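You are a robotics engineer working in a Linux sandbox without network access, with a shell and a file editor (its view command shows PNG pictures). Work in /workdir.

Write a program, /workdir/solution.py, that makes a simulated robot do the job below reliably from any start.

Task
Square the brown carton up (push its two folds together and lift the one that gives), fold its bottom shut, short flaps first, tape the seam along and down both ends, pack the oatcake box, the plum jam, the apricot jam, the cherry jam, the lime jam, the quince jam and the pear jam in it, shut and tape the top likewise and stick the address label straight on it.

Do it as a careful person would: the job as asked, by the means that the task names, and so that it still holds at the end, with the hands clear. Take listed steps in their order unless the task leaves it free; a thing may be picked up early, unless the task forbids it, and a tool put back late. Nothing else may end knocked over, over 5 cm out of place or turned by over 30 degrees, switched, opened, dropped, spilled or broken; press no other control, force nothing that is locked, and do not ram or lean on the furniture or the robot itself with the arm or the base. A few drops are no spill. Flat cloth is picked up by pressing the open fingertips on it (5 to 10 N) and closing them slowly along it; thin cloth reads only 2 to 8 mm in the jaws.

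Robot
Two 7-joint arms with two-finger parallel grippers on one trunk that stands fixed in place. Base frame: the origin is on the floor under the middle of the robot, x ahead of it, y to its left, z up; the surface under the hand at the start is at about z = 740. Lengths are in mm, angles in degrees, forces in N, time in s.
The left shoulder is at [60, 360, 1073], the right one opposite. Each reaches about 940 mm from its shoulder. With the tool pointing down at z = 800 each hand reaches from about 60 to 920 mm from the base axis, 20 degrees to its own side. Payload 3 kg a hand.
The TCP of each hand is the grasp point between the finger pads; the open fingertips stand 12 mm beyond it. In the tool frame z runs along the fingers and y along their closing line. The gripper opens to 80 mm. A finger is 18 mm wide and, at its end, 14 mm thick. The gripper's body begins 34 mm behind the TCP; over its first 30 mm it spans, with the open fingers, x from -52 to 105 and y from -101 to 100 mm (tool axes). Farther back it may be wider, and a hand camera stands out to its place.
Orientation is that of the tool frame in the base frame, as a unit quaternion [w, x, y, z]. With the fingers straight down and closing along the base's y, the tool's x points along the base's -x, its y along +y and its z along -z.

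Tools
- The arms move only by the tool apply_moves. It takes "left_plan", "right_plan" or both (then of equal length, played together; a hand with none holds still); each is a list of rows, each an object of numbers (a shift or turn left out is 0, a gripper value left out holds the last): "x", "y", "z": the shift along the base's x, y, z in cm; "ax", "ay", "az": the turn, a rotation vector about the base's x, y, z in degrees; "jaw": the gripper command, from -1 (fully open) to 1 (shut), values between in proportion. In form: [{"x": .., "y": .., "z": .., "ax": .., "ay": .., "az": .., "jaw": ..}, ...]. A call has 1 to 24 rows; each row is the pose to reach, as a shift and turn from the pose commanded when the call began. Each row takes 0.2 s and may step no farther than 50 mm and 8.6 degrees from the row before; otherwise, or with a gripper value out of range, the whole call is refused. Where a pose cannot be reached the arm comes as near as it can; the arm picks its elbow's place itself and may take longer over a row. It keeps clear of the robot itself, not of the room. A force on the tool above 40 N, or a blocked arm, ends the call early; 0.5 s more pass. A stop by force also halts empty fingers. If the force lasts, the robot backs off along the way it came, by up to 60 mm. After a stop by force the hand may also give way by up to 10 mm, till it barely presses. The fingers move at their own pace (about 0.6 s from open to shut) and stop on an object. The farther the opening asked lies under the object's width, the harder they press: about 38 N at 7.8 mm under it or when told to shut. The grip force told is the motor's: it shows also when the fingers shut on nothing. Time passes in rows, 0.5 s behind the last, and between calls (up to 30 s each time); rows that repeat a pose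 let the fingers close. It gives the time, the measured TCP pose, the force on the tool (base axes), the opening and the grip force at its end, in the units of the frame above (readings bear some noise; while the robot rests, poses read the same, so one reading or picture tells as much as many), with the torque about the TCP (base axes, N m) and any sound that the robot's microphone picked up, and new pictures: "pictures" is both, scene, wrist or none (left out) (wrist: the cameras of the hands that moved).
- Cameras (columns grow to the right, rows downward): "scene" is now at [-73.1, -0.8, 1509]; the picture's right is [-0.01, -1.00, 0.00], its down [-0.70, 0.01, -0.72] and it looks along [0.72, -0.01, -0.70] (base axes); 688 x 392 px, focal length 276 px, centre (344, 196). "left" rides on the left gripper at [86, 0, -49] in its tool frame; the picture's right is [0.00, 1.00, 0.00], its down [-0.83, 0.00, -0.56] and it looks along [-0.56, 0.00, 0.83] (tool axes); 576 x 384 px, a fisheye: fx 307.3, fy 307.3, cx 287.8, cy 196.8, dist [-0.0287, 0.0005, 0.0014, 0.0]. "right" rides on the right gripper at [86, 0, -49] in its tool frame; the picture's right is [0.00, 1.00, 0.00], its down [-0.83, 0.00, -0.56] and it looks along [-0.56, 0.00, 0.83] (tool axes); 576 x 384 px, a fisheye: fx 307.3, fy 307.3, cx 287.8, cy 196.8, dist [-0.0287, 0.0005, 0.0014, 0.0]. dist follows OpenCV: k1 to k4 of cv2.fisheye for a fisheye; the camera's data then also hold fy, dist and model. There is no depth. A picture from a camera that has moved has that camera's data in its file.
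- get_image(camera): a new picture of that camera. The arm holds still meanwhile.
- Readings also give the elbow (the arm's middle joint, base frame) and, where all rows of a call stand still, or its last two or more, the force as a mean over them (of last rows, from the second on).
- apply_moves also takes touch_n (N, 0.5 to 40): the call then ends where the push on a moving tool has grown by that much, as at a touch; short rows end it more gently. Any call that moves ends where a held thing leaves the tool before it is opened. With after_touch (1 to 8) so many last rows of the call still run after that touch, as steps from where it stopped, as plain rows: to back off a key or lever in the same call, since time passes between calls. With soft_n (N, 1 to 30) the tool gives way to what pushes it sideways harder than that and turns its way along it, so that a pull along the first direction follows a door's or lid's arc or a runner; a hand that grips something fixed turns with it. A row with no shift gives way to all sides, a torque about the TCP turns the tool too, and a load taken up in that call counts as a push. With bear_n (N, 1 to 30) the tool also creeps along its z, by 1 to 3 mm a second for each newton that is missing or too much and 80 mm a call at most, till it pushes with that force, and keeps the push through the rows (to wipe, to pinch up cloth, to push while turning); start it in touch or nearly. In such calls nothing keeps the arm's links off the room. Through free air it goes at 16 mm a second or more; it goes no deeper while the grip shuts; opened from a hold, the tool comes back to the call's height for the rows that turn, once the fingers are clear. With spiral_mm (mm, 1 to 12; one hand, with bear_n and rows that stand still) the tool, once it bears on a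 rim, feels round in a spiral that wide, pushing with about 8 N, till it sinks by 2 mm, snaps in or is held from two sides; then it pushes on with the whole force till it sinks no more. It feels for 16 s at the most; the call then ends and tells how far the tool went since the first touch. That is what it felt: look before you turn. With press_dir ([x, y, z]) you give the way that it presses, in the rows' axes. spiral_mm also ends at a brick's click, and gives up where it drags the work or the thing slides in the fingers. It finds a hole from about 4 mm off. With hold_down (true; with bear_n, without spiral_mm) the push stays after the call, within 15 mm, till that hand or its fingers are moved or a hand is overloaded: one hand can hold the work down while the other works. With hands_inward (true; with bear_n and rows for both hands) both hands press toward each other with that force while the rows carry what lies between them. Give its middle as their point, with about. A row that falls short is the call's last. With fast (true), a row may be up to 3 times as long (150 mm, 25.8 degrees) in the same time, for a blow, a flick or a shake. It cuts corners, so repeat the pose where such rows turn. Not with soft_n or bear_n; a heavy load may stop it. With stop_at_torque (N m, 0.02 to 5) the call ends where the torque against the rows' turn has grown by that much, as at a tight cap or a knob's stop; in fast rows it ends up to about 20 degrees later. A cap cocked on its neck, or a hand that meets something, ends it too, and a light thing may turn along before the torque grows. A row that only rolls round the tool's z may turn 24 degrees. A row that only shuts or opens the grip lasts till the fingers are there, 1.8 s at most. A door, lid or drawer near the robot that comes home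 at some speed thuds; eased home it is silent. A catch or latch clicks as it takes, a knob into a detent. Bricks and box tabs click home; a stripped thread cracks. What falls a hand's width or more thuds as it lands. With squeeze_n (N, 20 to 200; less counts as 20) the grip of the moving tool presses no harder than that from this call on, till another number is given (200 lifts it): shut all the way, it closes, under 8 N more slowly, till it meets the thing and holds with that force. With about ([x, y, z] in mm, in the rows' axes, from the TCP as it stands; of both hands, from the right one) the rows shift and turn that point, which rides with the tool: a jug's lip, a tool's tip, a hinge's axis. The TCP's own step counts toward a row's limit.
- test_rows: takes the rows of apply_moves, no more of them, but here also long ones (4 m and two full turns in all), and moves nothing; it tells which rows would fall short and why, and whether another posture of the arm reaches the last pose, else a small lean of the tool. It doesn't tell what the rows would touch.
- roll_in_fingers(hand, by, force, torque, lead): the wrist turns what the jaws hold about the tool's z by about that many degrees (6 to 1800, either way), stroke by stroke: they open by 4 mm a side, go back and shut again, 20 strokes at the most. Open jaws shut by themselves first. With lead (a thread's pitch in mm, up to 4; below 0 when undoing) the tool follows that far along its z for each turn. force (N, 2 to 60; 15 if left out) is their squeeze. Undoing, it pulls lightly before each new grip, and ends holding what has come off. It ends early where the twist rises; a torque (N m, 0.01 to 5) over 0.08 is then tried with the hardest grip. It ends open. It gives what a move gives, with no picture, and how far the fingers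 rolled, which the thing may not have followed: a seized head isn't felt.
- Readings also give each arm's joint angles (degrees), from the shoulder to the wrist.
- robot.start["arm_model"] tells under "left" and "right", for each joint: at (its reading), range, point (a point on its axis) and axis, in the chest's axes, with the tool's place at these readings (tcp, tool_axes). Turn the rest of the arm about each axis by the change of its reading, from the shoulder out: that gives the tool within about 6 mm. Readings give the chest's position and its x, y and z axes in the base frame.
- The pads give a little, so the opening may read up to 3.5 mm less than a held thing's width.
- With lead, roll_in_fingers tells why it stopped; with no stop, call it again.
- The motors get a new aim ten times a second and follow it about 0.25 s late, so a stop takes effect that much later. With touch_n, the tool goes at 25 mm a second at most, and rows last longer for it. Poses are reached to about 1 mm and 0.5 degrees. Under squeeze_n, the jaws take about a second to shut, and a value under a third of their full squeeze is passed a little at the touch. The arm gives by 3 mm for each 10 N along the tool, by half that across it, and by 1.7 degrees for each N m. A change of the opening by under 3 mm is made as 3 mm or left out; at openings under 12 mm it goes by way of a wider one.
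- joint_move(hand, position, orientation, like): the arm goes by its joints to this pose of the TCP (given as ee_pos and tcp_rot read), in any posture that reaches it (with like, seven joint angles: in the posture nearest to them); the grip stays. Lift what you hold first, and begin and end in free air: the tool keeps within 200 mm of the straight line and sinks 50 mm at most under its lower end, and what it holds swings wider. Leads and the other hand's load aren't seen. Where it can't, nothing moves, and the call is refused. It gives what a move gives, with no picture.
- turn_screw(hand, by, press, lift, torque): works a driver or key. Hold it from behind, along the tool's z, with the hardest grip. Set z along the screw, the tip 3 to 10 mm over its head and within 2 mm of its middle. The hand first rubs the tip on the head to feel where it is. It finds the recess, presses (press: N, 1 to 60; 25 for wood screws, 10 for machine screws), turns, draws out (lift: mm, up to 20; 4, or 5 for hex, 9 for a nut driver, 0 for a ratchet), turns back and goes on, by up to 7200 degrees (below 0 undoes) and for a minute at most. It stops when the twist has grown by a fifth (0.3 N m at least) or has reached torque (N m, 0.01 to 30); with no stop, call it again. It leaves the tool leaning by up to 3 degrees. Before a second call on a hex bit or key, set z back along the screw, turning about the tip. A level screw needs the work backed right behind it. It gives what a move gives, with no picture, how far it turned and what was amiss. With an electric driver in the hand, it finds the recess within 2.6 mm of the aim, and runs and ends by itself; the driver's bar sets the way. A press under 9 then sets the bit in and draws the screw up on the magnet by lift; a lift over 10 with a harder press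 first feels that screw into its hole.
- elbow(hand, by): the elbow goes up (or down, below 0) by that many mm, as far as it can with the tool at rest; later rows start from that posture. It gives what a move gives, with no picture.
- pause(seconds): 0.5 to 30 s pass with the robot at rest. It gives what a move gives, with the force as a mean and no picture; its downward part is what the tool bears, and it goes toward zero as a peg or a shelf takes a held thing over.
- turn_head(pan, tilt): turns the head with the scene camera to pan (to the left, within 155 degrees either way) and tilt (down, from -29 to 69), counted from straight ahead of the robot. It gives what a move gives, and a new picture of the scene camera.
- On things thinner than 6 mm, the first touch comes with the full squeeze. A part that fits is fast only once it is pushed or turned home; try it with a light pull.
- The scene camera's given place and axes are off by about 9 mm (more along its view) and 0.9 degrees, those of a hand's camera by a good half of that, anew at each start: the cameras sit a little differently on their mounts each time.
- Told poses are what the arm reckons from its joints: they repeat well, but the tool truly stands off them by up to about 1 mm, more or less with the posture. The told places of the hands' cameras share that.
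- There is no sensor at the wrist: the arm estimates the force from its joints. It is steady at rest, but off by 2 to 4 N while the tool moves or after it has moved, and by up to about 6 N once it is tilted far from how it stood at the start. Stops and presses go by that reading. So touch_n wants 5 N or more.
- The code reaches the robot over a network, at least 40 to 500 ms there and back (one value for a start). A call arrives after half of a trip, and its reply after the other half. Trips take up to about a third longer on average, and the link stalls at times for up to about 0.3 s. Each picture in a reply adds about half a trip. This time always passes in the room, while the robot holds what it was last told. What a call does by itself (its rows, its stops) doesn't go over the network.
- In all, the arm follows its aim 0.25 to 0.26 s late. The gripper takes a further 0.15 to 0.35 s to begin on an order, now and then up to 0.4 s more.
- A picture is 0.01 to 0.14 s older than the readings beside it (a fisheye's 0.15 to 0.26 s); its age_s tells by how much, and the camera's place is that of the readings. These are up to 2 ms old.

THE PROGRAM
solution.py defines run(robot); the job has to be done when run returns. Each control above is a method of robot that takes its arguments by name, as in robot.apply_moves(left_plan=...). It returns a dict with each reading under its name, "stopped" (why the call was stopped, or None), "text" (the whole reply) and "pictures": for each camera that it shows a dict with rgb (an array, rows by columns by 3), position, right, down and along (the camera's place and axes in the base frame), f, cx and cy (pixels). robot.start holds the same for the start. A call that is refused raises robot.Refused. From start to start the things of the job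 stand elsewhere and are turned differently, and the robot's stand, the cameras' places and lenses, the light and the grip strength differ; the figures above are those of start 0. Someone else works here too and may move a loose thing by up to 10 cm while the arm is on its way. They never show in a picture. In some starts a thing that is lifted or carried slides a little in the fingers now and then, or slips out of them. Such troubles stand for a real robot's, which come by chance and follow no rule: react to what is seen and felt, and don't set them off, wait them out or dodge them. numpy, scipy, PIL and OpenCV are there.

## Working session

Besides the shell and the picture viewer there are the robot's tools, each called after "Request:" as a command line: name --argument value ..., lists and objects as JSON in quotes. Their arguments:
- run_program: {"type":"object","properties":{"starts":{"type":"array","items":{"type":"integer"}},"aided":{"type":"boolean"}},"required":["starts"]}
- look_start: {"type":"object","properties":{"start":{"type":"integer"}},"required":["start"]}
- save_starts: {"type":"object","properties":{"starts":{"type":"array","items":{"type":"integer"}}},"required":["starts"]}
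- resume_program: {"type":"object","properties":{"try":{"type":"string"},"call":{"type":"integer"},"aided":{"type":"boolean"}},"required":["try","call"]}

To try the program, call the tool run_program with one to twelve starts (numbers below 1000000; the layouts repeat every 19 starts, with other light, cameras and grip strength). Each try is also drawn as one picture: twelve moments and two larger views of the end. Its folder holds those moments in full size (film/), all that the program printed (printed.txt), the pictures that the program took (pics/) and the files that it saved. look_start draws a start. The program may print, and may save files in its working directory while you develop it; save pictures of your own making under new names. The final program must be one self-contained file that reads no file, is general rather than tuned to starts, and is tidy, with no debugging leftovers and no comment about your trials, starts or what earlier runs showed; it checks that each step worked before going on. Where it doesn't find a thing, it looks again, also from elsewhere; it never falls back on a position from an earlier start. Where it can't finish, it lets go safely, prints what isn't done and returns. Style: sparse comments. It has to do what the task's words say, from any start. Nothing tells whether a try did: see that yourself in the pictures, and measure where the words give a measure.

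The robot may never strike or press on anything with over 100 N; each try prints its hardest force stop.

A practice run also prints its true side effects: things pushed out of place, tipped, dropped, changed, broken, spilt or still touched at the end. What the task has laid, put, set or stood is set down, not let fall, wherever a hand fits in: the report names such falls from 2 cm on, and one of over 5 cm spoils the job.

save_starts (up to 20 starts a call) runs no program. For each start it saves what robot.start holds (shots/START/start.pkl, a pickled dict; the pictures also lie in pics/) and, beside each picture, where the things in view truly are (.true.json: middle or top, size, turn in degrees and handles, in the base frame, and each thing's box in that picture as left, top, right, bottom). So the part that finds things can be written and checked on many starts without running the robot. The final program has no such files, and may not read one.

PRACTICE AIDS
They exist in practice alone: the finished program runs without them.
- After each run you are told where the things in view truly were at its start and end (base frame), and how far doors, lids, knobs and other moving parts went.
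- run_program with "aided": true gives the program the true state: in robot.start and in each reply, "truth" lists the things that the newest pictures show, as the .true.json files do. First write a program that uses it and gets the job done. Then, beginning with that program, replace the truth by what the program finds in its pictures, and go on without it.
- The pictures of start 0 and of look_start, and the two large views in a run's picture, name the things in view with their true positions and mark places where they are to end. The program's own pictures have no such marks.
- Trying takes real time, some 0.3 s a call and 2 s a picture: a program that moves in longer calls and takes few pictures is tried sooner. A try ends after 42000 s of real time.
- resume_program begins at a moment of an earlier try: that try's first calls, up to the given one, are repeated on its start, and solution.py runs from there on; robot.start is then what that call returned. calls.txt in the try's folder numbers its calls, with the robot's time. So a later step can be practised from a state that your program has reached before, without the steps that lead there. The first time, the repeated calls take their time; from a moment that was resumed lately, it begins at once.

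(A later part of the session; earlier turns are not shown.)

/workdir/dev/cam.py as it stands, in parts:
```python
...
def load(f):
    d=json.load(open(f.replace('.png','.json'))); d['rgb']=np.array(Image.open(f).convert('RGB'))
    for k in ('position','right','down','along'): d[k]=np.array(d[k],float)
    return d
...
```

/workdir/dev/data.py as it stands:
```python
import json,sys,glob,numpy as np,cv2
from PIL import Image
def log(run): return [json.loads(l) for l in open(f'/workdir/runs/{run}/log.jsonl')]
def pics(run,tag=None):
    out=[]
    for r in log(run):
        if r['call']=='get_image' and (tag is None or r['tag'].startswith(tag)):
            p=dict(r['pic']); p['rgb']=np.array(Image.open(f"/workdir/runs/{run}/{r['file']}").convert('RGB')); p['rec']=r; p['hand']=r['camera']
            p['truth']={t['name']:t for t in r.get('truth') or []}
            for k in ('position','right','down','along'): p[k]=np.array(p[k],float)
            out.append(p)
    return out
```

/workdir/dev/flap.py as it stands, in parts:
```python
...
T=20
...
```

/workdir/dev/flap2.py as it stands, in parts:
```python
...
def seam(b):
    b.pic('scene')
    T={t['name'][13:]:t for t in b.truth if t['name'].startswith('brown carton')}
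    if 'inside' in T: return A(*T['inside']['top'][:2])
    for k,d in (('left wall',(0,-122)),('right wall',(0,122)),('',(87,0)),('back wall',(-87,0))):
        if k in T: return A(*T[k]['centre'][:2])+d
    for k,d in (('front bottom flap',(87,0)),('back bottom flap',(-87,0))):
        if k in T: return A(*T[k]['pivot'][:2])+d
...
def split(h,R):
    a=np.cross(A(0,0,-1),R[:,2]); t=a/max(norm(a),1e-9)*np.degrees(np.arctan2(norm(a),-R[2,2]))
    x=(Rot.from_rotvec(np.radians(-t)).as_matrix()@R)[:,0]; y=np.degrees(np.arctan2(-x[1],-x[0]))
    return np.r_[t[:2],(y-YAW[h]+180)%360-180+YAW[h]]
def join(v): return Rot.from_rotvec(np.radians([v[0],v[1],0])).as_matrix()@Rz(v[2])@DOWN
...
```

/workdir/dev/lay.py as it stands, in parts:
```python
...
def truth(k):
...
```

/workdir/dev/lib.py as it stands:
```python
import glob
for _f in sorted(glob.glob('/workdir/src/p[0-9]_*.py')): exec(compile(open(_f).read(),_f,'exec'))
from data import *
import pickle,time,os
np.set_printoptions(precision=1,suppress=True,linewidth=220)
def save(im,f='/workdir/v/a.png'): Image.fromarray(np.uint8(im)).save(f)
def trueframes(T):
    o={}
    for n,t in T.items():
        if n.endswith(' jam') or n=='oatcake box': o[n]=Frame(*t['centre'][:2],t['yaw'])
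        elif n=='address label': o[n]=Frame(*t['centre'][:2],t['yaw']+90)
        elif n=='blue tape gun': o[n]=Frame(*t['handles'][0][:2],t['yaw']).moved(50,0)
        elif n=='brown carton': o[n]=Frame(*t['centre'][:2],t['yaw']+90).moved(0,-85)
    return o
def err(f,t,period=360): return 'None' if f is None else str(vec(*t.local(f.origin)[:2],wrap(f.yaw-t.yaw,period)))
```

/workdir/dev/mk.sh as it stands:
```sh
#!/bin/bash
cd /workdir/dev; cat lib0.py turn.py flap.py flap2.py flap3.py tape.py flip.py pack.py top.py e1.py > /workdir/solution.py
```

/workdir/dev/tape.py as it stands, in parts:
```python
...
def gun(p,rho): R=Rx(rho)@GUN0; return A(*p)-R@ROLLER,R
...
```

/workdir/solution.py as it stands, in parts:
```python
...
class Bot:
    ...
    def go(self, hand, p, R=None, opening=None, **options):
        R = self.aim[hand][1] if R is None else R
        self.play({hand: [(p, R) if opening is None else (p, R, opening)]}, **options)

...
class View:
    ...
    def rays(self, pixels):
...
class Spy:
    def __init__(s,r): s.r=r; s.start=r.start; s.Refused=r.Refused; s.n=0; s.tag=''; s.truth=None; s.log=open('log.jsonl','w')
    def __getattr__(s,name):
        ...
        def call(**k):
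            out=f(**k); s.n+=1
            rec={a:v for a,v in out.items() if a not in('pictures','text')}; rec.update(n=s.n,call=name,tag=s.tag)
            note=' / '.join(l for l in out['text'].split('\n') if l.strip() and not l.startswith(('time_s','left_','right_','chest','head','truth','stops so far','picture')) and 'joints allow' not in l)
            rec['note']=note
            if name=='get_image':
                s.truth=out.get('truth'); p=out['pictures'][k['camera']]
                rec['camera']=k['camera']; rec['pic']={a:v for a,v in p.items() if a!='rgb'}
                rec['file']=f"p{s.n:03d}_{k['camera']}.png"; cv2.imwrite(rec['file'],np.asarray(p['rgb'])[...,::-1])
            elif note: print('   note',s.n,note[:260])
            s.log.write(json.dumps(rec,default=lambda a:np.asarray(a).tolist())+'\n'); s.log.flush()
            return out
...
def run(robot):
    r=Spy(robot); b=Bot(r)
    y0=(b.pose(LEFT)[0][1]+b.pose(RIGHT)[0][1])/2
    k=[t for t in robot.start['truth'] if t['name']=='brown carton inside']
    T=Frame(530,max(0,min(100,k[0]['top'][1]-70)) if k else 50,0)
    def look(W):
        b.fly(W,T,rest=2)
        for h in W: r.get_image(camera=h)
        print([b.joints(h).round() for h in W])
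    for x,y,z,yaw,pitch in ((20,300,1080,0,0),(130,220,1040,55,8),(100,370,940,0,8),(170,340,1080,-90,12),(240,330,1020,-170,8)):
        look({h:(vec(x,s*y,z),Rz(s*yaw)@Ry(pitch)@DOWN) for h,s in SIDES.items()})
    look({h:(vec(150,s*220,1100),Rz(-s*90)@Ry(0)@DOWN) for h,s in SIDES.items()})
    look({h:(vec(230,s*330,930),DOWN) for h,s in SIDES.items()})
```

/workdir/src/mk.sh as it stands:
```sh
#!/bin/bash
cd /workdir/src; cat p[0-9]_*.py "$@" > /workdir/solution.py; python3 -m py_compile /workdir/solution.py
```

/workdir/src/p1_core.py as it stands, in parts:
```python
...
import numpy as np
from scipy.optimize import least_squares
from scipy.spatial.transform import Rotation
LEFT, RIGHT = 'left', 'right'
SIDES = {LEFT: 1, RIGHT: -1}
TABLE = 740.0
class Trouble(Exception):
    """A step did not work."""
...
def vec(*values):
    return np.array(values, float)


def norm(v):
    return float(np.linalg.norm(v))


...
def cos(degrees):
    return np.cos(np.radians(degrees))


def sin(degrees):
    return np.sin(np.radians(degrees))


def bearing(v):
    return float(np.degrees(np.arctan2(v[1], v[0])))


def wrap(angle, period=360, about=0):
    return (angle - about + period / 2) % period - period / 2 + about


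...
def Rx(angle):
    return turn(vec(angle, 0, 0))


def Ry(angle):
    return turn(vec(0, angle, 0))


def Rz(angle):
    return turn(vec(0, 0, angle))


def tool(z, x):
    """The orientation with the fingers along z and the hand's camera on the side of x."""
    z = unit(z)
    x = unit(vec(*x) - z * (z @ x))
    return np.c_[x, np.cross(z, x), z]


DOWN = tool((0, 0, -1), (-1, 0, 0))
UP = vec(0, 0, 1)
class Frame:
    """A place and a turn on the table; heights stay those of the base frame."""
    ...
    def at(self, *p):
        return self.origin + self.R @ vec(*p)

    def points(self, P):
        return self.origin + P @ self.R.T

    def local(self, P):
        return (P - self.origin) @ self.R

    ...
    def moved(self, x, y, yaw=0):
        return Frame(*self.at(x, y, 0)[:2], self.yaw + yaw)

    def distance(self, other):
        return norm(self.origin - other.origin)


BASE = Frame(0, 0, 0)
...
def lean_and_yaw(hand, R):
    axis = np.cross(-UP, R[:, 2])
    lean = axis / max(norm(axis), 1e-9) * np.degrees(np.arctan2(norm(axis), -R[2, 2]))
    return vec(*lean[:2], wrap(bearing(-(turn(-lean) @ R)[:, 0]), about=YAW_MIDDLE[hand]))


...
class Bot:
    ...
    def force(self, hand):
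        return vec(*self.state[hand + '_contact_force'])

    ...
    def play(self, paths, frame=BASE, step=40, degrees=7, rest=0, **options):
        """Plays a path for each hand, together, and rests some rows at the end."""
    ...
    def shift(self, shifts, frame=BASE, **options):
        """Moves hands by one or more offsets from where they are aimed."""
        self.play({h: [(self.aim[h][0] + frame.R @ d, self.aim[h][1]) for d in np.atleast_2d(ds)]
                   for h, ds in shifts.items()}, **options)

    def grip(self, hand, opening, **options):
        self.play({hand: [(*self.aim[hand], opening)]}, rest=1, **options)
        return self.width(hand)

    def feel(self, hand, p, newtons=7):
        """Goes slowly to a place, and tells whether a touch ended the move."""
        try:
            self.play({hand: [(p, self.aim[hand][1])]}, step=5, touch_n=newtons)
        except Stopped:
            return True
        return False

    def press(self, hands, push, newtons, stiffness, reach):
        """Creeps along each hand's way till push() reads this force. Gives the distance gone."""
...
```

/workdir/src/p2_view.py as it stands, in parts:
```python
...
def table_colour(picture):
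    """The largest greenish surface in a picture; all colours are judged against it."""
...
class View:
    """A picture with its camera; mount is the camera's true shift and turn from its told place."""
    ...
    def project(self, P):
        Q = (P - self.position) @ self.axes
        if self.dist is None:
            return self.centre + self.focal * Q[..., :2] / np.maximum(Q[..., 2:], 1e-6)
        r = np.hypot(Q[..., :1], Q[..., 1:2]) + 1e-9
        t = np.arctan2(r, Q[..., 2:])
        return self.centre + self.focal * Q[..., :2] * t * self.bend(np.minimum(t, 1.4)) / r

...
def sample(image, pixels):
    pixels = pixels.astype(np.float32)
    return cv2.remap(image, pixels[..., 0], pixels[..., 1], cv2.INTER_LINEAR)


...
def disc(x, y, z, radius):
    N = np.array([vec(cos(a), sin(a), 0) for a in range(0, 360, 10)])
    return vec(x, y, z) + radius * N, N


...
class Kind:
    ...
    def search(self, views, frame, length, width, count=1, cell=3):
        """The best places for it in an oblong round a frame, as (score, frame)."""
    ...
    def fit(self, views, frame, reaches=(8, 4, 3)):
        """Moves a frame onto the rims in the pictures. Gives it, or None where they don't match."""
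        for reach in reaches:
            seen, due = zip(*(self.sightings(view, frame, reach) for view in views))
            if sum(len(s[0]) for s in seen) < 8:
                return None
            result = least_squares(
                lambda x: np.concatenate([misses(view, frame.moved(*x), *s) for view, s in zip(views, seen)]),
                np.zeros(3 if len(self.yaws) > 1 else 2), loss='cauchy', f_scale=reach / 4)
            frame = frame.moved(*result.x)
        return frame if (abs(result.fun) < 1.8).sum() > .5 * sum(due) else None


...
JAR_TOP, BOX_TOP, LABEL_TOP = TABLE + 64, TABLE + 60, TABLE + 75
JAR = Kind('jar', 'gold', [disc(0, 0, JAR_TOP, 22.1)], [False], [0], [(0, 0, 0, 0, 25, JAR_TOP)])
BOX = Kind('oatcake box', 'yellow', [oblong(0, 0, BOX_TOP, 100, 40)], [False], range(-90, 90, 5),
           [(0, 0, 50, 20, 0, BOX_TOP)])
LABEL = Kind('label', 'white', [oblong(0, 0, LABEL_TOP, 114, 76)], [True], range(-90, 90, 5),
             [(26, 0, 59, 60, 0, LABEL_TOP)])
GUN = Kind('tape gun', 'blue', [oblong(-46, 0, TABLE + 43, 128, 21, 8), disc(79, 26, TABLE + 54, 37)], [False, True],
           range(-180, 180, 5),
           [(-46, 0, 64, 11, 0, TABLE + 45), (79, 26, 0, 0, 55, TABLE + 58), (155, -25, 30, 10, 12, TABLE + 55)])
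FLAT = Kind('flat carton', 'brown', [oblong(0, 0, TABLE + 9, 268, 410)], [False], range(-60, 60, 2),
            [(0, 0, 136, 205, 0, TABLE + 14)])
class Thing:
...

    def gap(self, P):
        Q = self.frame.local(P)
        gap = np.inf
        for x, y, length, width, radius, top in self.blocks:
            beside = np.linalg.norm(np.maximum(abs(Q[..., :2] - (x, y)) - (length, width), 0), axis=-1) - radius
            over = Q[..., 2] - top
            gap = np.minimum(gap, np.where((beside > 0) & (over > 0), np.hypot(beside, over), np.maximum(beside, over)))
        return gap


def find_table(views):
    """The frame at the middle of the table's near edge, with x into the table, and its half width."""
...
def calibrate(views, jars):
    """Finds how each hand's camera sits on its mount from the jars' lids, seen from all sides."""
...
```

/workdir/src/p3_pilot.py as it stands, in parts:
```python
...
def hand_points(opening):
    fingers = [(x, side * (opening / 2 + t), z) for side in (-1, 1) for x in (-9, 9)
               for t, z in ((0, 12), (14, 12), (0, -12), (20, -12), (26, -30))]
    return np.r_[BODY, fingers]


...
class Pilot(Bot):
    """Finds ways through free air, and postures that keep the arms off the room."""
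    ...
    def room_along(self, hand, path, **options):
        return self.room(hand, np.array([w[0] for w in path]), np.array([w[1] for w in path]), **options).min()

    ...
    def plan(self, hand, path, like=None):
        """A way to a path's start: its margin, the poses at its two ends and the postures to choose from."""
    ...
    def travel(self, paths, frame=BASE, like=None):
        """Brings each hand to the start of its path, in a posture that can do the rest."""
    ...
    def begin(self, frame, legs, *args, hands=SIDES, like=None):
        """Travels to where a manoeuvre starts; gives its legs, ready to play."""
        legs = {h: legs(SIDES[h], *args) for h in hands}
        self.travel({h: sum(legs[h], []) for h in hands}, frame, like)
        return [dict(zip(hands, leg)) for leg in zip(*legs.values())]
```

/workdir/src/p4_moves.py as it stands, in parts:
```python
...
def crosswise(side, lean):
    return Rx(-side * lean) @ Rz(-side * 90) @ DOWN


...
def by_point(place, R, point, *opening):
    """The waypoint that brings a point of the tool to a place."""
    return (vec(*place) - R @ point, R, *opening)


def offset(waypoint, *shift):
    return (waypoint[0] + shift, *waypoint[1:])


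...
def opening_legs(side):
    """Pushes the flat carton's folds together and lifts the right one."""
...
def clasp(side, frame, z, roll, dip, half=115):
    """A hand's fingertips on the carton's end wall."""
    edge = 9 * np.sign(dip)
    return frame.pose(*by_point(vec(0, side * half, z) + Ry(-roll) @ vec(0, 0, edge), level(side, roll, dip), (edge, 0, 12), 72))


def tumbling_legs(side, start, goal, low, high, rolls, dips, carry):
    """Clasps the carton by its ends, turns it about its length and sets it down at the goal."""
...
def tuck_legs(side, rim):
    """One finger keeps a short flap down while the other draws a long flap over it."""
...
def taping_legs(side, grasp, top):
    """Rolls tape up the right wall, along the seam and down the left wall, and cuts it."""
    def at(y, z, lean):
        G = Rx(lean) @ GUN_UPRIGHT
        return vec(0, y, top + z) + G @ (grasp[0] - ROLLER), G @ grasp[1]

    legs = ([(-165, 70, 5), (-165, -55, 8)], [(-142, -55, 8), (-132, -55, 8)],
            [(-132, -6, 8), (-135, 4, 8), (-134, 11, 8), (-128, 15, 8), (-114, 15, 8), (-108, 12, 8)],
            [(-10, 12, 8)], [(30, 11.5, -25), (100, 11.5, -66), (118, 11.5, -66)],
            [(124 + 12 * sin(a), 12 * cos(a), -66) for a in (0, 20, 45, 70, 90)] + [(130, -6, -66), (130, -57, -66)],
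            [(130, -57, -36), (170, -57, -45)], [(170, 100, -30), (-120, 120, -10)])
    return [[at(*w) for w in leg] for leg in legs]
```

```bash
cd /workdir/dev; cat > t5.py <<'E'
from lib import *
for run in ('065_start0','065_start11','065_start13'):
    P=pics(run); T=trueframes({n:t for p in P for n,t in p['truth'].items()})
    G={h:table_colour([p for p in P if p['hand']==h][0]) for h in SIDES}
    V={h:[View(p,G[h],np.zeros(6)) for p in P if p['hand']==h][:5] for h in SIDES}; al=V[LEFT]+V[RIGHT]
    calibrate(V,[f for n,f in T.items() if 'jam' in n])
    for n in ('plum','apricot','cherry','lime','quince','pear'):
        f=T[n+' jam']; out=[]
        for z,r in ((746,24),(765,24),(785,24)):
            C=[]
            for v in al:
                Pp,N=disc(f.x,f.y,z,r); rays=v.position-Pp; rays/=np.linalg.norm(rays,axis=1,keepdims=True)
                px=v.project(Pp); ok=((rays*N).sum(1)>.4)&(sample(v.clear,px[None])[0]>.9)&(rays[:,2]>.55)
                C+=list(sample(v.colours,px[None])[0][ok])
            out.append((len(C),(np.median(C,0)*100).round().astype(int).tolist()))
        print(run[-2:],n,out)
E
python3 t5.py
```

```text
t0 plum [(26, [0, 1, -31]), (26, [6, 0, -110]), (28, [30, 9, -142])]
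t0 apricot [(27, [3, -2, -49]), (29, [20, -14, -76]), (23, [44, -39, -85])]
t0 cherry [(21, [2, -1, -73]), (23, [18, -2, -77]), (24, [53, -6, -131])]
t0 lime [(12, [-2, -4, -60]), (13, [16, -5, -55]), (15, [-4, -47, -59])]
t0 quince [(25, [1, -1, -47]), (25, [52, -15, -88]), (26, [66, -20, -90])]
t0 pear [(12, [2, 0, -35]), (16, [15, -1, -29]), (18, [18, -38, -40])]
11 plum [(28, [0, 1, -40]), (29, [23, 6, -136]), (28, [34, 15, -143])]
11 apricot [(21, [3, -3, -65]), (23, [20, -3, -48]), (29, [44, -42, -81])]
11 cherry [(15, [1, 0, -22]), (16, [32, -4, -90]), (17, [60, -2, -107])]
11 lime [(5, [4, -3, -45]), (9, [-2, -14, -61]), (11, [-4, -33, -58])]
11 quince [(21, [3, 0, -64]), (22, [21, 1, -40]), (23, [57, -15, -95])]
11 pear [(19, [15, -16, -26]), (23, [13, -2, -50]), (24, [17, -38, -57])]
13 plum [(19, [5, 1, -60]), (21, [11, 2, -103]), (22, [27, 1, -114])]
13 apricot [(28, [18, 0, -50]), (27, [54, -43, -74]), (24, [38, -40, -83])]
13 cherry [(44, [5, 0, -42]), (37, [51, -1, -115]), (24, [47, 0, -106])]
13 lime [(22, [-1, -4, -77]), (24, [1, -9, -49]), (18, [-2, -40, -75])]
13 quince [(14, [3, -2, -67]), (16, [47, -12, -87]), (17, [59, -14, -104])]
13 pear [(17, [1, -2, -40]), (12, [16, -1, -22]), (13, [22, -48, -29])]
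```

```bash
cd /workdir/src && sed -i 's/^from scipy.optimize import least_squares$/from scipy.optimize import least_squares, linear_sum_assignment/' p1_core.py && cat >> p2_view.py <<'E'
JAMS = {'plum': (.30, .08, -1.35), 'apricot': (.42, -.40, -.83), 'cherry': (.53, -.03, -1.15),
        'lime': (-.03, -.40, -.64), 'quince': (.60, -.16, -.96), 'pear': (.19, -.41, -.42)}


def name_jams(views, jars):
    """Names the jars by the colour under their lids, and gives them in the order of packing."""
    costs = []
    for jar in jars:
        P, N = disc(jar.frame.x, jar.frame.y, JAR_TOP - 19, 24)
        colours = [np.mean(list(JAMS.values()), 0)]
        for view in views:
            rays = (view.position - P) / np.linalg.norm(view.position - P, axis=1, keepdims=True)
            pixels = view.project(P)[None]
            seen = ((rays * N).sum(1) > .4) & (rays[:, 2] > .55) & (sample(view.clear, pixels)[0] > .9)
            colours += list(sample(view.colours, pixels)[0][seen])
        costs.append((((np.median(colours, 0) - list(JAMS.values())) * (1, 1, .4)) ** 2).sum(1))
    jars = [jars[i] for i in linear_sum_assignment(np.transpose(costs))[1]]
    for jar, name in zip(jars, JAMS):
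        jar.name = name + ' jam'
    return jars


E
cat > p5_carton.py <<'E'
# ---------------------------------------------------------------- seeing the carton

def lying(angles):
    """The panels of the carton on its side, its end walls at an angle to the table."""
    dy, dz = 170 * cos(angles[0]), 170 * sin(angles[0])
    ring = [(120 + dy / 2, 0), (dy / 2 - 120, 0), (-120 - dy / 2, dz + 6), (120 - dy / 2, dz + 6)]
    ring = [(y + 3 * np.sign(y), z + TABLE) for y, z in ring]
    return np.array([[(-136, *a), (136, *a), (136, *b), (-136, *b)] for a, b in zip(ring, np.roll(ring, 1, 0))])


def upright(rim):
    """The panels of the standing carton, by the angles of its left, right, far and near flap."""
    def panels(angles):
        found = []
        for out, half, width, z, angle in zip(np.array([(0, 1, 0), (0, -1, 0), (1, 0, 0), (-1, 0, 0)]),
                                              (SHORT, SHORT, LONG, LONG), (LONG, LONG, SHORT, SHORT),
                                              (rim, rim, rim + LONG_RIM, rim + LONG_RIM), angles):
            across, hinge = np.cross(UP, out), out * half + UP * z
            foot, wall = out * (half + 2) + UP * TABLE, across * (width + 2)
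            tip, flap = hinge + FLAP * (UP * cos(angle) - out * sin(angle)), across * (width - 3)
            found += [[foot - wall, foot + wall, hinge + 2 * out + wall, hinge + 2 * out - wall],
                      [hinge - flap, hinge + flap, tip + flap, tip - flap]]
        return np.array(found)
    return panels


TOP_UP, BOTTOM_UP = upright(RIM), upright(HIGH_RIM)


E
cat > p6_job.py <<'E'
# ---------------------------------------------------------------- the job

SURVEY = ((20, 300, 1080, 0, 0), (130, 220, 1040, 55, 8), (100, 370, 940, 0, 8),
          (170, 340, 1080, -90, 12), (240, 330, 1020, -170, 8))
SHOULDERS = {h: vec(60, side * 360, 1073) for h, side in SIDES.items()}
TURN_UP = dict(low=TABLE + 88.5, high=TABLE + 135.5, rolls=(30, -60), dips=(12, 12), carry=TABLE + 172)
TURN_OVER = dict(low=TABLE + 107, high=TABLE + 82, rolls=(180, 0), dips=(-12, -3, -.1, -.1, .1, .1, 4, 13), carry=TABLE + 180)


def grasps(kind, pitches):
    """Ways to hold a thing, in its own frame."""
    if kind is GUN:
        return [(vec(-pitch * .8 * (pitch > 0), 0, TABLE + 29), Ry(-pitch) @ DOWN, 56) for pitch in pitches]
    return [(vec(0, 0, kind.top - 3 - max(0, abs(pitch) - 12) / 3), Rz(yaw) @ Ry(-pitch) @ DOWN, opening)
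            for opening in (80, 62) for pitch in pitches for yaw in range(0, 360, 15 if kind is JAR else 180)]


class Job:
    def __init__(self, robot):
        self.robot, self.bot = robot, Pilot(robot)
        self.green, self.mounts = {}, {h: np.zeros(6) for h in SIDES}
        self.held = {}

    # ---- looking

    def view(self, hand):
        picture = self.robot.get_image(camera=hand)['pictures'][hand]
        if hand not in self.green:
            self.green[hand] = table_colour(picture)
        return View(picture, self.green[hand], self.mounts[hand])

    def survey(self):
        bot = self.bot
        bot.table, bot.half_width = find_table([View(p, table_colour(p), np.zeros(6)) for p in self.robot.start['pictures'].values()])
        views = {h: [] for h in SIDES}
        for x, y, z, yaw, pitch in SURVEY:
            bot.travel({h: [(vec(x, s * y, z), Rz(s * yaw) @ Ry(pitch) @ DOWN, 80)] for h, s in SIDES.items()}, bot.table)
            for h in SIDES:
                views[h].append(self.view(h))
        every = views[LEFT] + views[RIGHT]
        area = bot.table.moved(300, 0), 760, 1240
        self.box, self.label, self.gun, self.carton = (Thing(k, k.search(every, *area)[0][1]) for k in (BOX, LABEL, GUN, FLAT))
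        bot.things = [self.box, self.label, self.gun, self.carton]

        def lids():
            found = JAR.search(every, bot.table.moved(230, 0), 500, 1200, count=12)
            return [Frame(f.x, f.y, 0) for score, f in found if score > .4 and bot.gap(f.at(0, 0, TABLE), bot.things) > 12]

        self.mounts = calibrate(views, lids()[:6])
        bot.table, bot.half_width = find_table(every)
        jars = [Thing(JAR, f) for f in (JAR.fit(every, f) for f in lids()) if f][:6]
        for thing in bot.things:
            thing.frame = thing.kind.fit(every, thing.frame) or thing.frame
        if len(jars) < 6:
            raise Trouble('not all jars are in sight')
        self.goods = [self.box] + name_jams(every, jars)
        bot.things += jars
        self.gun_home = self.gun.frame
        x = bot.table.x + 92
        self.work = Frame(x, -3 - .6 * (x - 620), -4)

    def refind(self, thing, views, size=260):
        """Finds a thing at or near its last place. Tells whether it was found."""
        others = [t for t in self.bot.things if t is not thing]
        places = [f for score, f in thing.kind.search(views, thing.frame, size + 160, size + 160, count=4)
                  if score > .4 and f.distance(thing.frame) < size / 2 and self.bot.gap(f.at(0, 0, thing.kind.top - 15), others) > 5]
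        for place in places:
            frame = thing.kind.fit(views, place)
            if frame:
                thing.frame = frame
                return True
        return False

    def look_for(self, hand, thing):
        for z, back, yaw in ((960, 50, 0), (1040, 110, 30), (1040, 110, -30)):
            self.bot.travel({hand: [(vec(min(thing.frame.x - back, 760), np.clip(thing.frame.y, -380, 440), z), Rz(yaw) @ DOWN, 80)]})
            if self.refind(thing, [self.view(hand)], 400):
                return
        raise Trouble(f'the {thing.name} is not to be found')

    def inspect(self, shape, angles, hands=SIDES):
        """Looks at the carton from its ends and finds its place and the angles of its shape."""
        z = max(shape(angles)[..., 2].max() + 110, TABLE + 290)
        self.bot.travel({h: [(vec(0, SIDES[h] * 250, z), crosswise(SIDES[h], 14), 80)] for h in hands}, self.carton.frame)
        self.carton.frame, angles = self.fit_carton([self.view(h) for h in hands], shape, angles)
        P = shape(angles)
        self.carton.blocks = [(0, 0, abs(P[..., 0]).max(), abs(P[..., 1]).max(), 0, P[..., 2].max())]
        return angles

    # ---- picking and placing

    def choose(self, hand, options, thing):
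        """The best of some (frame, grasp) pairs for a hand, or None."""
        bot, ranked = self.bot, []
        for rank, (frame, grasp) in enumerate(options):
            p, R, opening = frame.pose(*grasp)
            room = bot.room_along(hand, [(p + UP * z, R) for z in (0, 20, 50, 100)], opening=opening, skip=thing)
            stretch = norm(p - 210 * R[:, 2] - SHOULDERS[hand])
            twist = abs(lean_and_yaw(hand, R) - lean_and_yaw(hand, bot.aim[hand][1]))[2]
            if room > 2 and stretch < 835:
                ranked.append((min(room, 20) - max(0, stretch - 760) / 3 - twist / 25 - norm(lean_and_yaw(hand, R)[:2]) / 3
                               + opening / 4, rank))
        for _, rank in sorted(ranked, reverse=True)[:12]:
            frame, grasp = options[rank]
            if bot.plan(hand, [frame.pose(*offset(grasp, 0, 0, z)) for z in (45, 0, 45)])[0] > 8:
                return options[rank]
        return None

    def pick(self, hand, thing, pitches):
        bot = self.bot
        width, squeeze = {JAR: (49, 20), BOX: (39, 20), GUN: (22, 200)}[thing.kind]
        for _ in range(6):
            choice = self.choose(hand, [(thing.frame, g) for g in grasps(thing.kind, pitches)], thing)
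            if choice is None:
                return False
            planned, grasp = choice
            bot.travel({hand: [offset(grasp, 0, 0, z) for z in (45, 0, 45)]}, planned)
            if not self.refind(thing, [self.view(hand)]):
                self.look_for(hand, thing)
                continue
            if thing.kind is not GUN:
                thing.frame = thing.frame.moved(0, 0, wrap(planned.yaw - thing.frame.yaw) if thing.kind is JAR
                                                else 180 * round(wrap(planned.yaw - thing.frame.yaw) / 180))
            if thing.frame.distance(planned) > 10 or abs(wrap(thing.frame.yaw - planned.yaw)) > 8:
                continue
            bot.play({hand: [offset(grasp, 0, 0, 30)]}, thing.frame)
            if not bot.feel(hand, thing.frame.at(*grasp[0]), 9) and abs(bot.grip(hand, 0, squeeze_n=squeeze) - width) < 4:
                bot.things.remove(thing)
                self.held[hand] = thing, grasp
                bot.load[hand] = (thing.corners() - grasp[0]) @ grasp[1]
                bot.shift({hand: UP * 45}, step=12)
                return True
            bot.grip(hand, grasp[2])
            bot.shift({hand: UP * 45}, step=20)
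        raise Trouble(f'the {thing.name} cannot be picked up')

    def put(self, hand, frame, pose, play, clear):
        """Sets down what a hand holds, with the tool at a pose, and lets go."""
        bot, (thing, _) = self.bot, self.held[hand]
        bot.travel({hand: [offset(pose[:2], 0, 0, z) for z in (clear, 0, clear)]}, frame)
        bot.play({hand: [offset(pose[:2], 0, 0, 14)]}, frame, step=18, rest=1)
        bot.feel(hand, frame.at(*pose[0]) - 3 * UP, 6)
        bot.grip(hand, min(80, bot.width(hand) + play))
        del self.held[hand]
        bot.load[hand] = np.zeros((0, 3))
        bot.shift({hand: UP * 30}, step=12)
        bot.shift({hand: UP * (clear - 25)})
        return thing

    def put_on_table(self, hand, frames):
        thing, grasp = self.held[hand]
        choice = self.choose(hand, [(f, (*grasp[:2], grasp[2] - 10)) for f in frames], thing)
        if choice is None:
            raise Trouble(f'no place for the {thing.name}')
        self.put(hand, choice[0], grasp, 14, 45)
        thing.frame = choice[0]
        self.bot.things.append(thing)

    def hand_for(self, thing):
        return LEFT if thing.frame.y > self.work.y else RIGHT

    def swept(self, squaring):
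        """Low points that the hands and the carton will pass."""
        P = [self.work.at(x, y, TABLE) for x in np.linspace(-95, 95, 6) for y in np.linspace(-130, 130, 8)]
        for side in (1, -1):
            moves = [(self.work, tuck_legs(side, RIM)), (BASE, tumbling_legs(side, self.work, self.work, **TURN_OVER))]
            if squaring:
                flat = self.carton.frame
                moves += [(flat, opening_legs(side)), (BASE, tumbling_legs(side, flat, flat, **TURN_UP))]
                P += [flat.at(x, side * y, TABLE) for x in np.linspace(-136, 136, 9) for y in (0, 100, 170, 215)]
            for frame, legs in moves:
                P += [point for p, R, w in sum(legs, []) for point in frame.points(p + hand_points(w) @ R.T)]
        P = np.array(P)
        return P[P[:, 2] < JAR_TOP + 15] * (1, 1, 0) + UP * TABLE

    def make_room(self, squaring=True):
        """Stands goods aside that are in the way, or that will be hard to reach."""
        bot = self.bot
        for _ in range(10):
            swept = self.swept(squaring)
            awkward = [t for t in self.goods if t in bot.things and (
                t.gap(swept).min() < 18 or norm((t.frame.origin - SHOULDERS[self.hand_for(t)])[:2]) > 790)]
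            if not awkward:
                return
            for thing in awkward:
                hand = self.hand_for(thing)
                if self.pick(hand, thing, (0, 15, -15, 30, -30, 42, -42)):
                    self.put_on_table(hand, self.free_places(hand, thing, swept))
                    break
            else:
                raise Trouble(f'the {awkward[0].name} cannot be got out of the way')

    def free_places(self, hand, thing, swept):
        bot, places = self.bot, []
        for x in np.arange(40, 420, 15):
            for y in np.arange(0, bot.half_width - 70, 15):
                for yaw in (0,) if thing.kind is JAR else (0, 45, 90, 135):
                    place = Thing(thing.kind, bot.table.moved(x, SIDES[hand] * y, yaw))
                    corners = place.frame.points(thing.corners())
                    corners = corners[corners[:, 2] < TABLE + 1]
                    room = min(bot.gap(corners, bot.things).min(), bot.table.local(corners)[:, 0].min() + 10)
                    if room > 25 and norm((place.frame.origin - SHOULDERS[hand])[:2]) < 760:
                        spare = place.gap(swept).min()
                        if spare > 28:
                            places.append((min(room, 45) + min(spare, 50) / 2 - place.frame.distance(thing.frame) / 25, place.frame))
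        places.sort(key=lambda place: -place[0])
        return [f.moved(0, 0, yaw) for _, f in places[:4] for yaw in range(0, 360, 30 if thing.kind is JAR else 180)]

    # ---- the steps

    def square(self):
        bot = self.bot
        for _ in range(4):
            flat = self.carton.frame
            down, meet, lift, rise = bot.begin(flat, opening_legs)
            bot.play(down, flat)
            if self.refind(self.carton, [self.view(h) for h in SIDES]) and self.carton.frame.distance(flat) < 8:
                break
        flat = self.carton.frame
        bot.play(meet, flat, step=8)
        bot.play(lift, flat, step=4)
        bot.play(rise, flat, step=5, degrees=4, rest=2)
        bot.press({RIGHT: -UP}, lambda: bot.force(RIGHT)[2], 17, 1.7, 10)
        bot.shift({LEFT: [(0, 30, 10), (0, 60, 150)]}, flat, step=25)
        p, R = bot.pose(RIGHT)
        arc = [(p + flat.R @ vec(0, -170 * cos(a), 170 * sin(a) - 173), R) for a in range(95, 141, 5)]
        bot.play({RIGHT: arc[:6]}, step=6, rest=1)
        try:
            bot.play({RIGHT: arc[6:]}, step=5, touch_n=10)
        except Stopped:
            pass
        reached = int(np.argmin([norm(w[0] - bot.pose(RIGHT)[0]) for w in arc]))
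        bot.play({RIGHT: [offset(w, *flat.R @ vec(0, -6, 13)) for w in arc[reached::-1]]}, step=8)
        bot.shift({RIGHT: (0, -60, 60)}, flat)
        self.carton.frame = flat.moved(0, -15)
        angle = self.inspect(lying, [90])[0]
        if abs(angle - 90) > 10:
            raise Trouble('the carton is not square')

    def tumble(self, how):
        bot = self.bot
        near, clasp_it, carry, release, away = bot.begin(
            BASE, lambda side: tumbling_legs(side, self.carton.frame, self.work, **how))
        bot.play(near, step=30)
        bot.play(clasp_it, step=4)
        bot.play({h: [clasp(s, self.carton.frame, how['low'], how['rolls'][0], how['dips'][0])] for h, s in SIDES.items()}, step=3, rest=2)
        if (bot.force(LEFT) - bot.force(RIGHT)) @ self.carton.frame.R[:, 1] / 2 < 9:
            raise Trouble('the carton is not between the hands')
        bot.play(carry, step=14, degrees=6)
        bot.play(release, step=3)
        bot.play(away)
        self.carton.frame = self.work

    def stand(self):
        self.tumble(TURN_UP)

    def turn_over(self):
        self.tumble(TURN_OVER)

    def shut(self, shape, rim, angles):
        bot = self.bot
        angles = self.inspect(shape, angles)
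        near, fold, away = bot.begin(self.carton.frame, crease_short_legs, rim, min(angles[:2]) - 2)
        bot.play(near, self.carton.frame)
        bot.play(fold, self.carton.frame, step=12, rest=1)
        bot.play(away, self.carton.frame, step=25)

        angles = self.inspect(shape, [50, 50, *angles[2:]])
        legs = bot.begin(self.carton.frame, tuck_legs, rim)
        for leg, step in zip(legs, (40, 8, 40, 8, 20)):
            bot.play(leg, self.carton.frame, step=step, degrees=8, rest=2)

        angles = self.inspect(shape, [85, 85, 28, 28])
        legs = bot.begin(self.carton.frame, crease_long_legs, rim)
        for leg, step in zip(legs, (40, 8, 10, 30)):
            bot.play(leg, self.carton.frame, step=step, rest=1)
        self.inspect(shape, [87, 87, 45, 45])

    def tape(self, shape, rim):
        bot, top = self.bot, rim + LID
        near, shut = bot.begin(self.carton.frame, hold_legs, rim, hands=[LEFT])
        bot.play(near, self.carton.frame)
        bot.play(shut, self.carton.frame, rest=2)
        self.inspect(shape, [90] * 4, [RIGHT])
        if not self.pick(RIGHT, self.gun, (0, 4)):
            raise Trouble('the tape gun is out of reach')
        frame = self.carton.frame
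        down, meet, up, first, second, end, cut, away = bot.begin(
            frame, taping_legs, self.held[RIGHT][1], top, hands=[RIGHT], like=vec(61, 4, -42, 139, -156, 53, -4))
        bot.play(down, frame, rest=2)
        tare = bot.force(RIGHT)[2]
        bot.play(meet, frame, step=4, rest=2)
        bot.play(up, frame, step=5, rest=2)
        sink = bot.press({RIGHT: -UP}, lambda: bot.force(RIGHT)[2] - tare, 9, 5.6, 5)
        bot.play({RIGHT: [offset(w, 0, 0, -sink) for w in first[RIGHT]]}, frame, step=8, rest=2)
        bot.shift({LEFT: UP * 12}, step=4)
        bot.play({LEFT: [(*offset(bot.aim[LEFT], 0, 30, 40), 80), frame.pose((-15, 270, top + 150), crosswise(1, 20)),
                         frame.pose((-45, 410, top + 300), crosswise(1, 10))]})
        bot.play({RIGHT: [offset(w, 0, 0, -sink) for w in second[RIGHT]]}, frame, step=8, degrees=4, rest=2)
        stay = by_point((0, -45, top), crosswise(1, 10), (9, 0, 12))
        over = [(vec(0, 20, top + 300), stay[1]), offset(stay, 0, 0, 200)]
        bot.play({LEFT: over + [offset(stay, 0, 0, 20)]}, frame)
        bot.play({LEFT: [offset(stay, 0, 0, -4)]}, frame, step=5, rest=2)
        bot.play(end, frame, step=5, rest=2)
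        bot.play(cut, frame, step=8, degrees=3)
        bot.play({LEFT: [offset(stay, 0, 0, 120), over[0], (vec(-45, 440, top + 320), stay[1])]}, frame)
        bot.play(away, frame)
        self.put_on_table(RIGHT, [self.gun_home])
        if min(self.inspect(shape, [90] * 4)[2:]) < 80:
            raise Trouble('the tape does not hold the flaps')

    def spread(self):
        bot = self.bot
        self.inspect(TOP_UP, [0] * 4)
        for legs, angles in ((spread_short_legs, [-58, -58, 0, 0]), (spread_long_legs, [-58, -58, -18, -18])):
            near, fold, away = bot.begin(self.carton.frame, legs)
            bot.play(near, self.carton.frame, step=25)
            bot.play(fold, self.carton.frame, step=10, rest=1)
            bot.play(away, self.carton.frame, step=25)
            self.inspect(TOP_UP, angles)

    def pack(self):
        bot = self.bot
        slots = {h: [(55, 0, 12), (-55, 180, 12), (0, 0, -12)] for h in SIDES}
        for thing in self.goods:
            hand = self.hand_for(thing)
            side = SIDES[hand]
            x, yaw, pitch = (28, 0, 0) if thing is self.box else slots[hand].pop(0)
            if not self.pick(hand, thing, (pitch,)):
                raise Trouble(f'the {thing.name} is out of reach')
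            if thing is self.box:
                pose = vec(x, 0, BOX_TOP + 1), DOWN
            else:
                lean = Rx(side * 10)
                pose = vec(x, side * 76, TABLE + 8 + 25 * sin(10)) + lean @ UP * 61, lean @ Rz(yaw) @ Ry(-pitch) @ DOWN
            self.put(hand, self.carton.frame, pose, 7, 190)
            bot.shift({hand: (0, side * 200, 20)}, self.carton.frame)

    def stick_label(self):
        bot = self.bot
        R = tool((1, 0, -1), (0, 1, 0))
        legs = [(vec(-95, 0, LABEL_TOP + 90), R, 40), (vec(-85, 0, LABEL_TOP + 8), R, 40)]
        bot.travel({LEFT: legs}, self.label.frame)
        self.refind(self.label, [self.view(LEFT)])
        frame = self.label.frame
        bot.play({LEFT: [(vec(-85, 0, LABEL_TOP + 8), R, 26)]}, frame)
        bot.play({LEFT: [(vec(-55, 0, LABEL_TOP + 6), R), (vec(-46, 0, LABEL_TOP + 12), R), (vec(-40, 0, LABEL_TOP + 20), R)]}, frame, step=4, rest=1)
        bot.grip(LEFT, 0, squeeze_n=20)
        bot.shift({LEFT: (-10, 0, 10)}, frame, step=4)
        bot.shift({LEFT: (-30, 0, 120)}, frame, step=15)
        self.view(LEFT)
        frame, top = self.carton.frame, RIM + LID
        lay = [(vec(42, d - 14, top + z), Rz(-90) @ R) for d, z in ((65, 130), (65, 92), (72, 80), (88, 55), (100, 32), (104, 21))]
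        bot.travel({LEFT: lay + [offset(lay[-1], 0, 60, 60)]}, frame)
        bot.play({LEFT: lay}, frame, step=6, rest=1)
        bot.grip(LEFT, 12)
        bot.shift({LEFT: (0, 30, 0)}, frame, step=5)
        bot.shift({LEFT: (0, 30, 60)}, frame, step=15)
        self.inspect(TOP_UP, [90] * 4)

    def steps(self):
        return (('looking round', self.survey), ('making room', self.make_room),
                ('squaring the carton', self.square), ('standing it bottom up', self.stand),
                ('shutting the bottom', lambda: self.shut(BOTTOM_UP, HIGH_RIM, [0] * 4)),
                ('taping the bottom', lambda: self.tape(BOTTOM_UP, HIGH_RIM)),
                ('turning it over', self.turn_over), ('spreading the flaps', self.spread), ('packing', self.pack),
                ('shutting the top', lambda: self.shut(TOP_UP, RIM, [-58, -58, -18, -18])),
                ('taping the top', lambda: self.tape(TOP_UP, RIM)), ('sticking the label on', self.stick_label))


E
python3 - <<'E'
s=open('/workdir/src/p2_view.py').read()
s=s.replace('''    def gap(self, P):
        Q = self.frame.local(P)''','''    def corners(self):
        return np.array([(x + i * (length + radius * .85), y + j * (width + radius * .85), z)
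                         for x, y, length, width, radius, top in self.blocks
                         for i in (-1, 0, 1) for j in (-1, 0, 1) for z in (TABLE, top)])

    def gap(self, P):
        Q = self.frame.local(P)''')
open('/workdir/src/p2_view.py','w').write(s)
E
cat > dbg.py <<'E'
# ---- development only
import json, sys, time, pickle, traceback, os, copy
np.set_printoptions(precision=1,suppress=True,linewidth=220)
class Spy:
    def __init__(s,r,n=0): s.r=r; s.start=r.start; s.Refused=r.Refused; s.n=n; s.tag=''; s.truth={}; s.T={}; s.log=open('log.jsonl','w')
    def say(s,*a):
        s.log.write(json.dumps(dict(call='say',n=s.n,tag=s.tag,text=' '.join(map(str,a))))+'\n'); s.log.flush()
    def __getattr__(s,name):
        f=getattr(s.r,name)
        def call(**k):
            try: out=f(**k)
            except s.Refused as e: s.say('REFUSED',name,e); raise
            s.n+=1
            rec={a:v for a,v in out.items() if a not in('pictures','text')}; rec.update(n=s.n,call=name,tag=s.tag)
            fr=[x for x in traceback.extract_stack()[:-1] if x.filename.endswith('solution.py')]
            rec['where']='>'.join(f'{x.name}:{x.lineno}' for x in fr if x.name not in('run','<lambda>','send','<module>','<listcomp>','drive'))
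            note=' / '.join(l for l in out['text'].split('\n') if l.strip() and not l.startswith(('time_s','left_','right_','chest','head','truth','stops so far','picture')) and 'joints allow' not in l)
            rec['note']=note
            if name=='get_image':
                s.truth[k['camera']]={t['name']:t for t in out.get('truth') or []}; s.T.update(s.truth[k['camera']]); p=out['pictures'][k['camera']]
                rec['camera']=k['camera']; rec['pic']={a:v for a,v in p.items() if a!='rgb'}
                rec['file']=f"p{s.n:03d}_{k['camera']}.png"; cv2.imwrite(rec['file'],np.asarray(p['rgb'])[...,::-1]); rec['note']=''
            else: rec.pop('truth',None)
            s.log.write(json.dumps(rec,default=lambda a:np.asarray(a).tolist())+'\n'); s.log.flush()
            return out
        return call
def oracle(T,shape,angles,old):
    C={k[13:]:v for k,v in T.items() if k.startswith('brown carton')}
    ang=[C[k]['now'] if 'back' not in k else 180-C[k]['now'] for k in ('left wall','right wall','back wall') if k in C]
    W={k:vec(*C[k]['centre']) for k in ('left wall','right wall') if k in C}
    if len(W)==2: c=(W['left wall']+W['right wall'])/2; f=Frame(*c[:2],bearing(W['left wall']-W['right wall'])-90)
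    else:
        k=next(iter(W)); ax=[C[n]['axis'] for n in C if n.endswith('flap') and n.startswith(('left','right'))]
        yaw=wrap(bearing(ax[0]),180) if ax else old.yaw
        f=Frame(*W[k][:2],yaw).moved(0,-122 if k[0]=='l' else 122)
    if shape is lying: return f,ang[:1],ang[:1]
    part=' bottom flap' if shape is BOTTOM_UP else ' top flap'
    names=('left','right')+(('back','front') if shape is BOTTOM_UP else ('front','back'))
    return f,[C[n+part]['now'] if n+part in C else a for n,a in zip(names,angles)],ang[:1]
ORACLE=False
class DevJob(Job):
    def fit_carton(s,views,shape,angles):
        r=s.robot; T={}
        for h in (list(SIDES) if len(views)==2 else [RIGHT]): T.update(r.truth.get(h,{}))
        tr=oracle(T,shape,angles,s.carton.frame) if T else None
        got=tr[:2] if ORACLE else Job.fit_carton(s,views,shape,angles)
        d=lambda f:(round(f.x,1),round(f.y,1),round(f.yaw,1))
        r.say('CARTON',{lying:'lying',TOP_UP:'top',BOTTOM_UP:'bottom'}[shape],len(views),'guess',d(s.carton.frame),[round(a) for a in angles],'got',d(got[0]),[round(a) for a in got[1]],*(('true',d(tr[0]),[round(a) for a in tr[1]],tr[2]) if tr else ()))
        return got
def freeze(job):
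    K={JAR:'JAR',BOX:'BOX',LABEL:'LABEL',GUN:'GUN',FLAT:'FLAT'}
    class P(pickle.Pickler):
        def persistent_id(s,o):
            if isinstance(o,Kind): return K[o]
            if o is job.robot: return 'robot'
            if isinstance(o,type) and o.__name__ in globals() and globals()[o.__name__] is o and o.__module__!='numpy' and not o.__module__.startswith('scipy'): return o.__name__
    import io; f=io.BytesIO(); st=job.bot.state; job.bot.state=None; P(f).dump(job); job.bot.state=st; return f.getvalue()
def thaw(data,robot):
    class U(pickle.Unpickler):
        def persistent_load(s,k): return robot if k=='robot' else globals()[k]
    import io; job=U(io.BytesIO(data)).load(); job.bot.state=robot.start; return job
def drive(robot,first=0,last=99,state=None,n=0):
    r=Spy(robot,n); job=DevJob(r) if state is None else thaw(state,r); t0=time.time()
    for i,(name,step) in enumerate(job.steps()):
        if not first<=i<=last: continue
        r.tag=name; r.say('STEP',i,name,'wall',round(time.time()-t0))
        if i: open(f'state{i}_{r.n}.pkl','wb').write(freeze(job))
        try: step()
        except Exception as e:
            w='>'.join(f'{x.name}:{x.lineno}' for x in traceback.extract_tb(e.__traceback__)[1:])
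            print('FAIL',i,name,r.n,w,repr(e)[:300]); r.say('FAIL',w,repr(e)); 
            for h in SIDES: r.get_image(camera=h)
            return job
        if i==0: r.say('THINGS',[(t.name[:5],round(t.frame.x),round(t.frame.y),round(t.frame.yaw)) for t in job.bot.things],'table',round(job.bot.table.x),round(job.bot.table.y),round(job.bot.table.yaw,1),job.bot.half_width)
    open(f'state{i+1 if last==99 else last+1}_{r.n}.pkl','wb').write(freeze(job))
    print('done',r.n,round(time.time()-t0)); return job
E
cat > go.sh <<'E'
#!/bin/bash
# go.sh ORACLE first last [run]   builds the dev solution; with a run, embeds that run's state for the first step
cd /workdir/src
python3 - "$@" <<'P' > /tmp/x_run.py
import sys,glob,base64
o,first,last=sys.argv[1:4]; print('ORACLE =',bool(int(o)))
if len(sys.argv)>4:
    f=glob.glob(f'/workdir/runs/{sys.argv[4]}/state{first}_*.pkl')[0]; n=int(f[:-4].split('_')[-1]); print('resume at call',n,file=sys.stderr)
    print(f'import base64\ndef run(robot): drive(robot,{first},{last},base64.b64decode({base64.b64encode(open(f,"rb").read())!r}),{n})')
else: print(f'def run(robot): drive(robot,{first},{last})')
P
./mk.sh dbg.py $EXTRA /tmp/x_run.py
E
chmod +x go.sh; cat > ../dev/lg.py <<'E'
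import sys,json,glob,numpy as np
np.set_printoptions(precision=0,suppress=True,linewidth=220)
# lg.py run [from to]  : says and notes; with a range all calls
runs=sorted(glob.glob('/workdir/runs/'+sys.argv[1]+'*')); rng=list(map(int,sys.argv[2:4])) if len(sys.argv)>3 else None
pat=sys.argv[2] if len(sys.argv)==3 else None
import re
I=lambda v:'['+' '.join('%d'%round(x) for x in v)+']'
for run in runs:
  if len(runs)>1: print('==',run.split('/')[-1])
  for l in open(run+'/log.jsonl'):
    r=json.loads(l); o=None
    if rng and not rng[0]<=r['n']<=rng[1]: continue
    note=re.sub(r'\(the readings.*?\)|; the commanded pose.*?(/|$)|stopped in ','',r.get('note','')).replace('the force on the tool ','')
    w='>'.join(r.get('where','').split('>')[-3:])
    if r['call']=='say': o=f"{r['n']} {r['text']}"
    elif rng:
        o=f"{r['n']} {r['call'][:5]} {w} "+('' if r['call']=='get_image' else ' '.join(f"{h[0]}{I(r[h+'_ee_pos'])}F{I(r[h+'_contact_force'])}w{r[h+'_gripper_width']:.0f}" for h in ('left','right')))+' '+note[:200]
    elif note and not re.fullmatch(r'(heard: (rip|snap|, )+|row \d+ \(\w+ hand\): changed by as much as was asked| / )+',note): o=f"{r['n']} {w} {note[:220]}"
    if o and (not pat or re.search(pat,o)): print(o)
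E
./go.sh 1 0 3
```

```text
(no output)
```

Request:
run_program --starts '[0]' --aided true

```text
start 0: the program ran to its end; ended at 171 s after 117 calls; force stops 0; side effects: none; picture: runs/066_start0/film.png
truly, at the start (base frame, mm): oatcake box middle [719.0, 250.0, 770.0], turned 57.0 degrees; brown carton inside top [675.0, 70.0, 828.0], turned -90.0 degrees; plum jam middle [765.0, 368.0, 772.0], turned 77.0 degrees; apricot jam middle [563.0, 234.0, 772.0], turned 22.0 degrees; cherry jam middle [625.0, 432.0, 772.0], turned -41.0 degrees; lime jam middle [599.0, -341.0, 772.0], turned 100.0 degrees; quince jam middle [593.0, -466.0, 772.0], turned -20.0 degrees; pear jam middle [690.0, -287.0, 772.0], turned -75.0 degrees; address label middle [845.0, 295.0, 815.0], turned -90.0 degrees; brown carton back bottom flap middle [626.0, -100.0, 752.0], turned to 0.0 degrees (shut 90.0, open 0.0); brown carton back wall middle [720.0, -100.0, 752.0], turned to 178.0 degrees (shut 90.0, open 0.0); brown carton back top flap middle [814.0, -100.0, 752.0], turned to 0.0 degrees (shut 90.0, open 0.0); blue tape gun middle [834.0, -371.0, 769.0], turned 10.0 degrees; brown carton left bottom flap middle [630.0, 105.0, 749.0], turned to 0.0 degrees (shut 90.0, open 0.0); brown carton left wall middle [720.0, 105.0, 749.0], turned to 2.0 degrees (shut 90.0, open 0.0); brown carton front bottom flap middle [626.0, 70.0, 742.0], turned to 0.0 degrees (shut 90.0, open 0.0)
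truly, at the end (base frame, mm): brown carton middle [721.0, 67.0, 742.0], turned -89.0 degrees; oatcake box middle [747.0, 465.0, 770.0], turned 0.0 degrees; brown carton inside top [676.0, 66.0, 828.0], turned -89.0 degrees; plum jam middle [765.0, 368.0, 772.0], turned 77.0 degrees; apricot jam middle [567.0, 360.0, 772.0], turned 22.0 degrees; cherry jam middle [612.0, 522.0, 772.0], turned -44.0 degrees; lime jam middle [702.0, -495.0, 772.0], turned 100.0 degrees; quince jam middle [593.0, -466.0, 772.0], turned -20.0 degrees; pear jam middle [792.0, -480.0, 772.0], turned -75.0 degrees; address label middle [845.0, 295.0, 815.0], turned -90.0 degrees; brown carton left wall middle [720.0, 112.0, 784.0], turned to 26.8 degrees (shut 90.0, open 0.0); brown carton left top flap middle [810.0, 114.0, 784.0], turned to 0.0 degrees (shut 90.0, open 0.0); brown carton left bottom flap middle [630.0, 110.0, 784.0], turned to 0.0 degrees (shut 90.0, open 0.0); brown carton back wall middle [724.0, -84.0, 822.0], turned to 153.2 degrees (shut 90.0, open 0.0); brown carton right wall middle [724.0, -130.0, 780.0], turned to 26.8 degrees (shut 90.0, open 0.0); brown carton back bottom flap middle [630.0, -86.0, 822.0], turned to 0.1 degrees (shut 90.0, open 0.0)
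truly, parts that move: brown carton back bottom flap turns from 90 (shut) to 0 (open) degrees: 0 at the start, 0 to 0.1 on the way, 0.1 at the end; brown carton back wall turns from 90 (shut) to 0 (open) degrees: 178 at the start, 92.3 to 178 on the way, 153.2 at the end; brown carton back top flap turns from 90 (shut) to 0 (open) degrees: 0 at the start, 0 to 0.1 on the way, 0.1 at the end; brown carton left bottom flap turns from 90 (shut) to 0 (open) degrees: 0 at the start, 0 to 0 on the way, 0 at the end; brown carton left wall turns from 90 (shut) to 0 (open) degrees: 2 at the start, 2 to 87.7 on the way, 26.8 at the end; brown carton front bottom flap turns from 90 (shut) to 0 (open) degrees: 0 at the start, 0 to 0 on the way, 0 at the end; brown carton left top flap turns from 90 (shut) to 0 (open) degrees: 0 at the start, 0 to 0 on the way, 0 at the end; brown carton right bottom flap turns from 90 (shut) to 0 (open) degrees: -0 at the start, -0 to -0 on the way, -0 at the end
FAIL 2 squaring the carton 115 square:1133 Trouble('the carton is not square')
```

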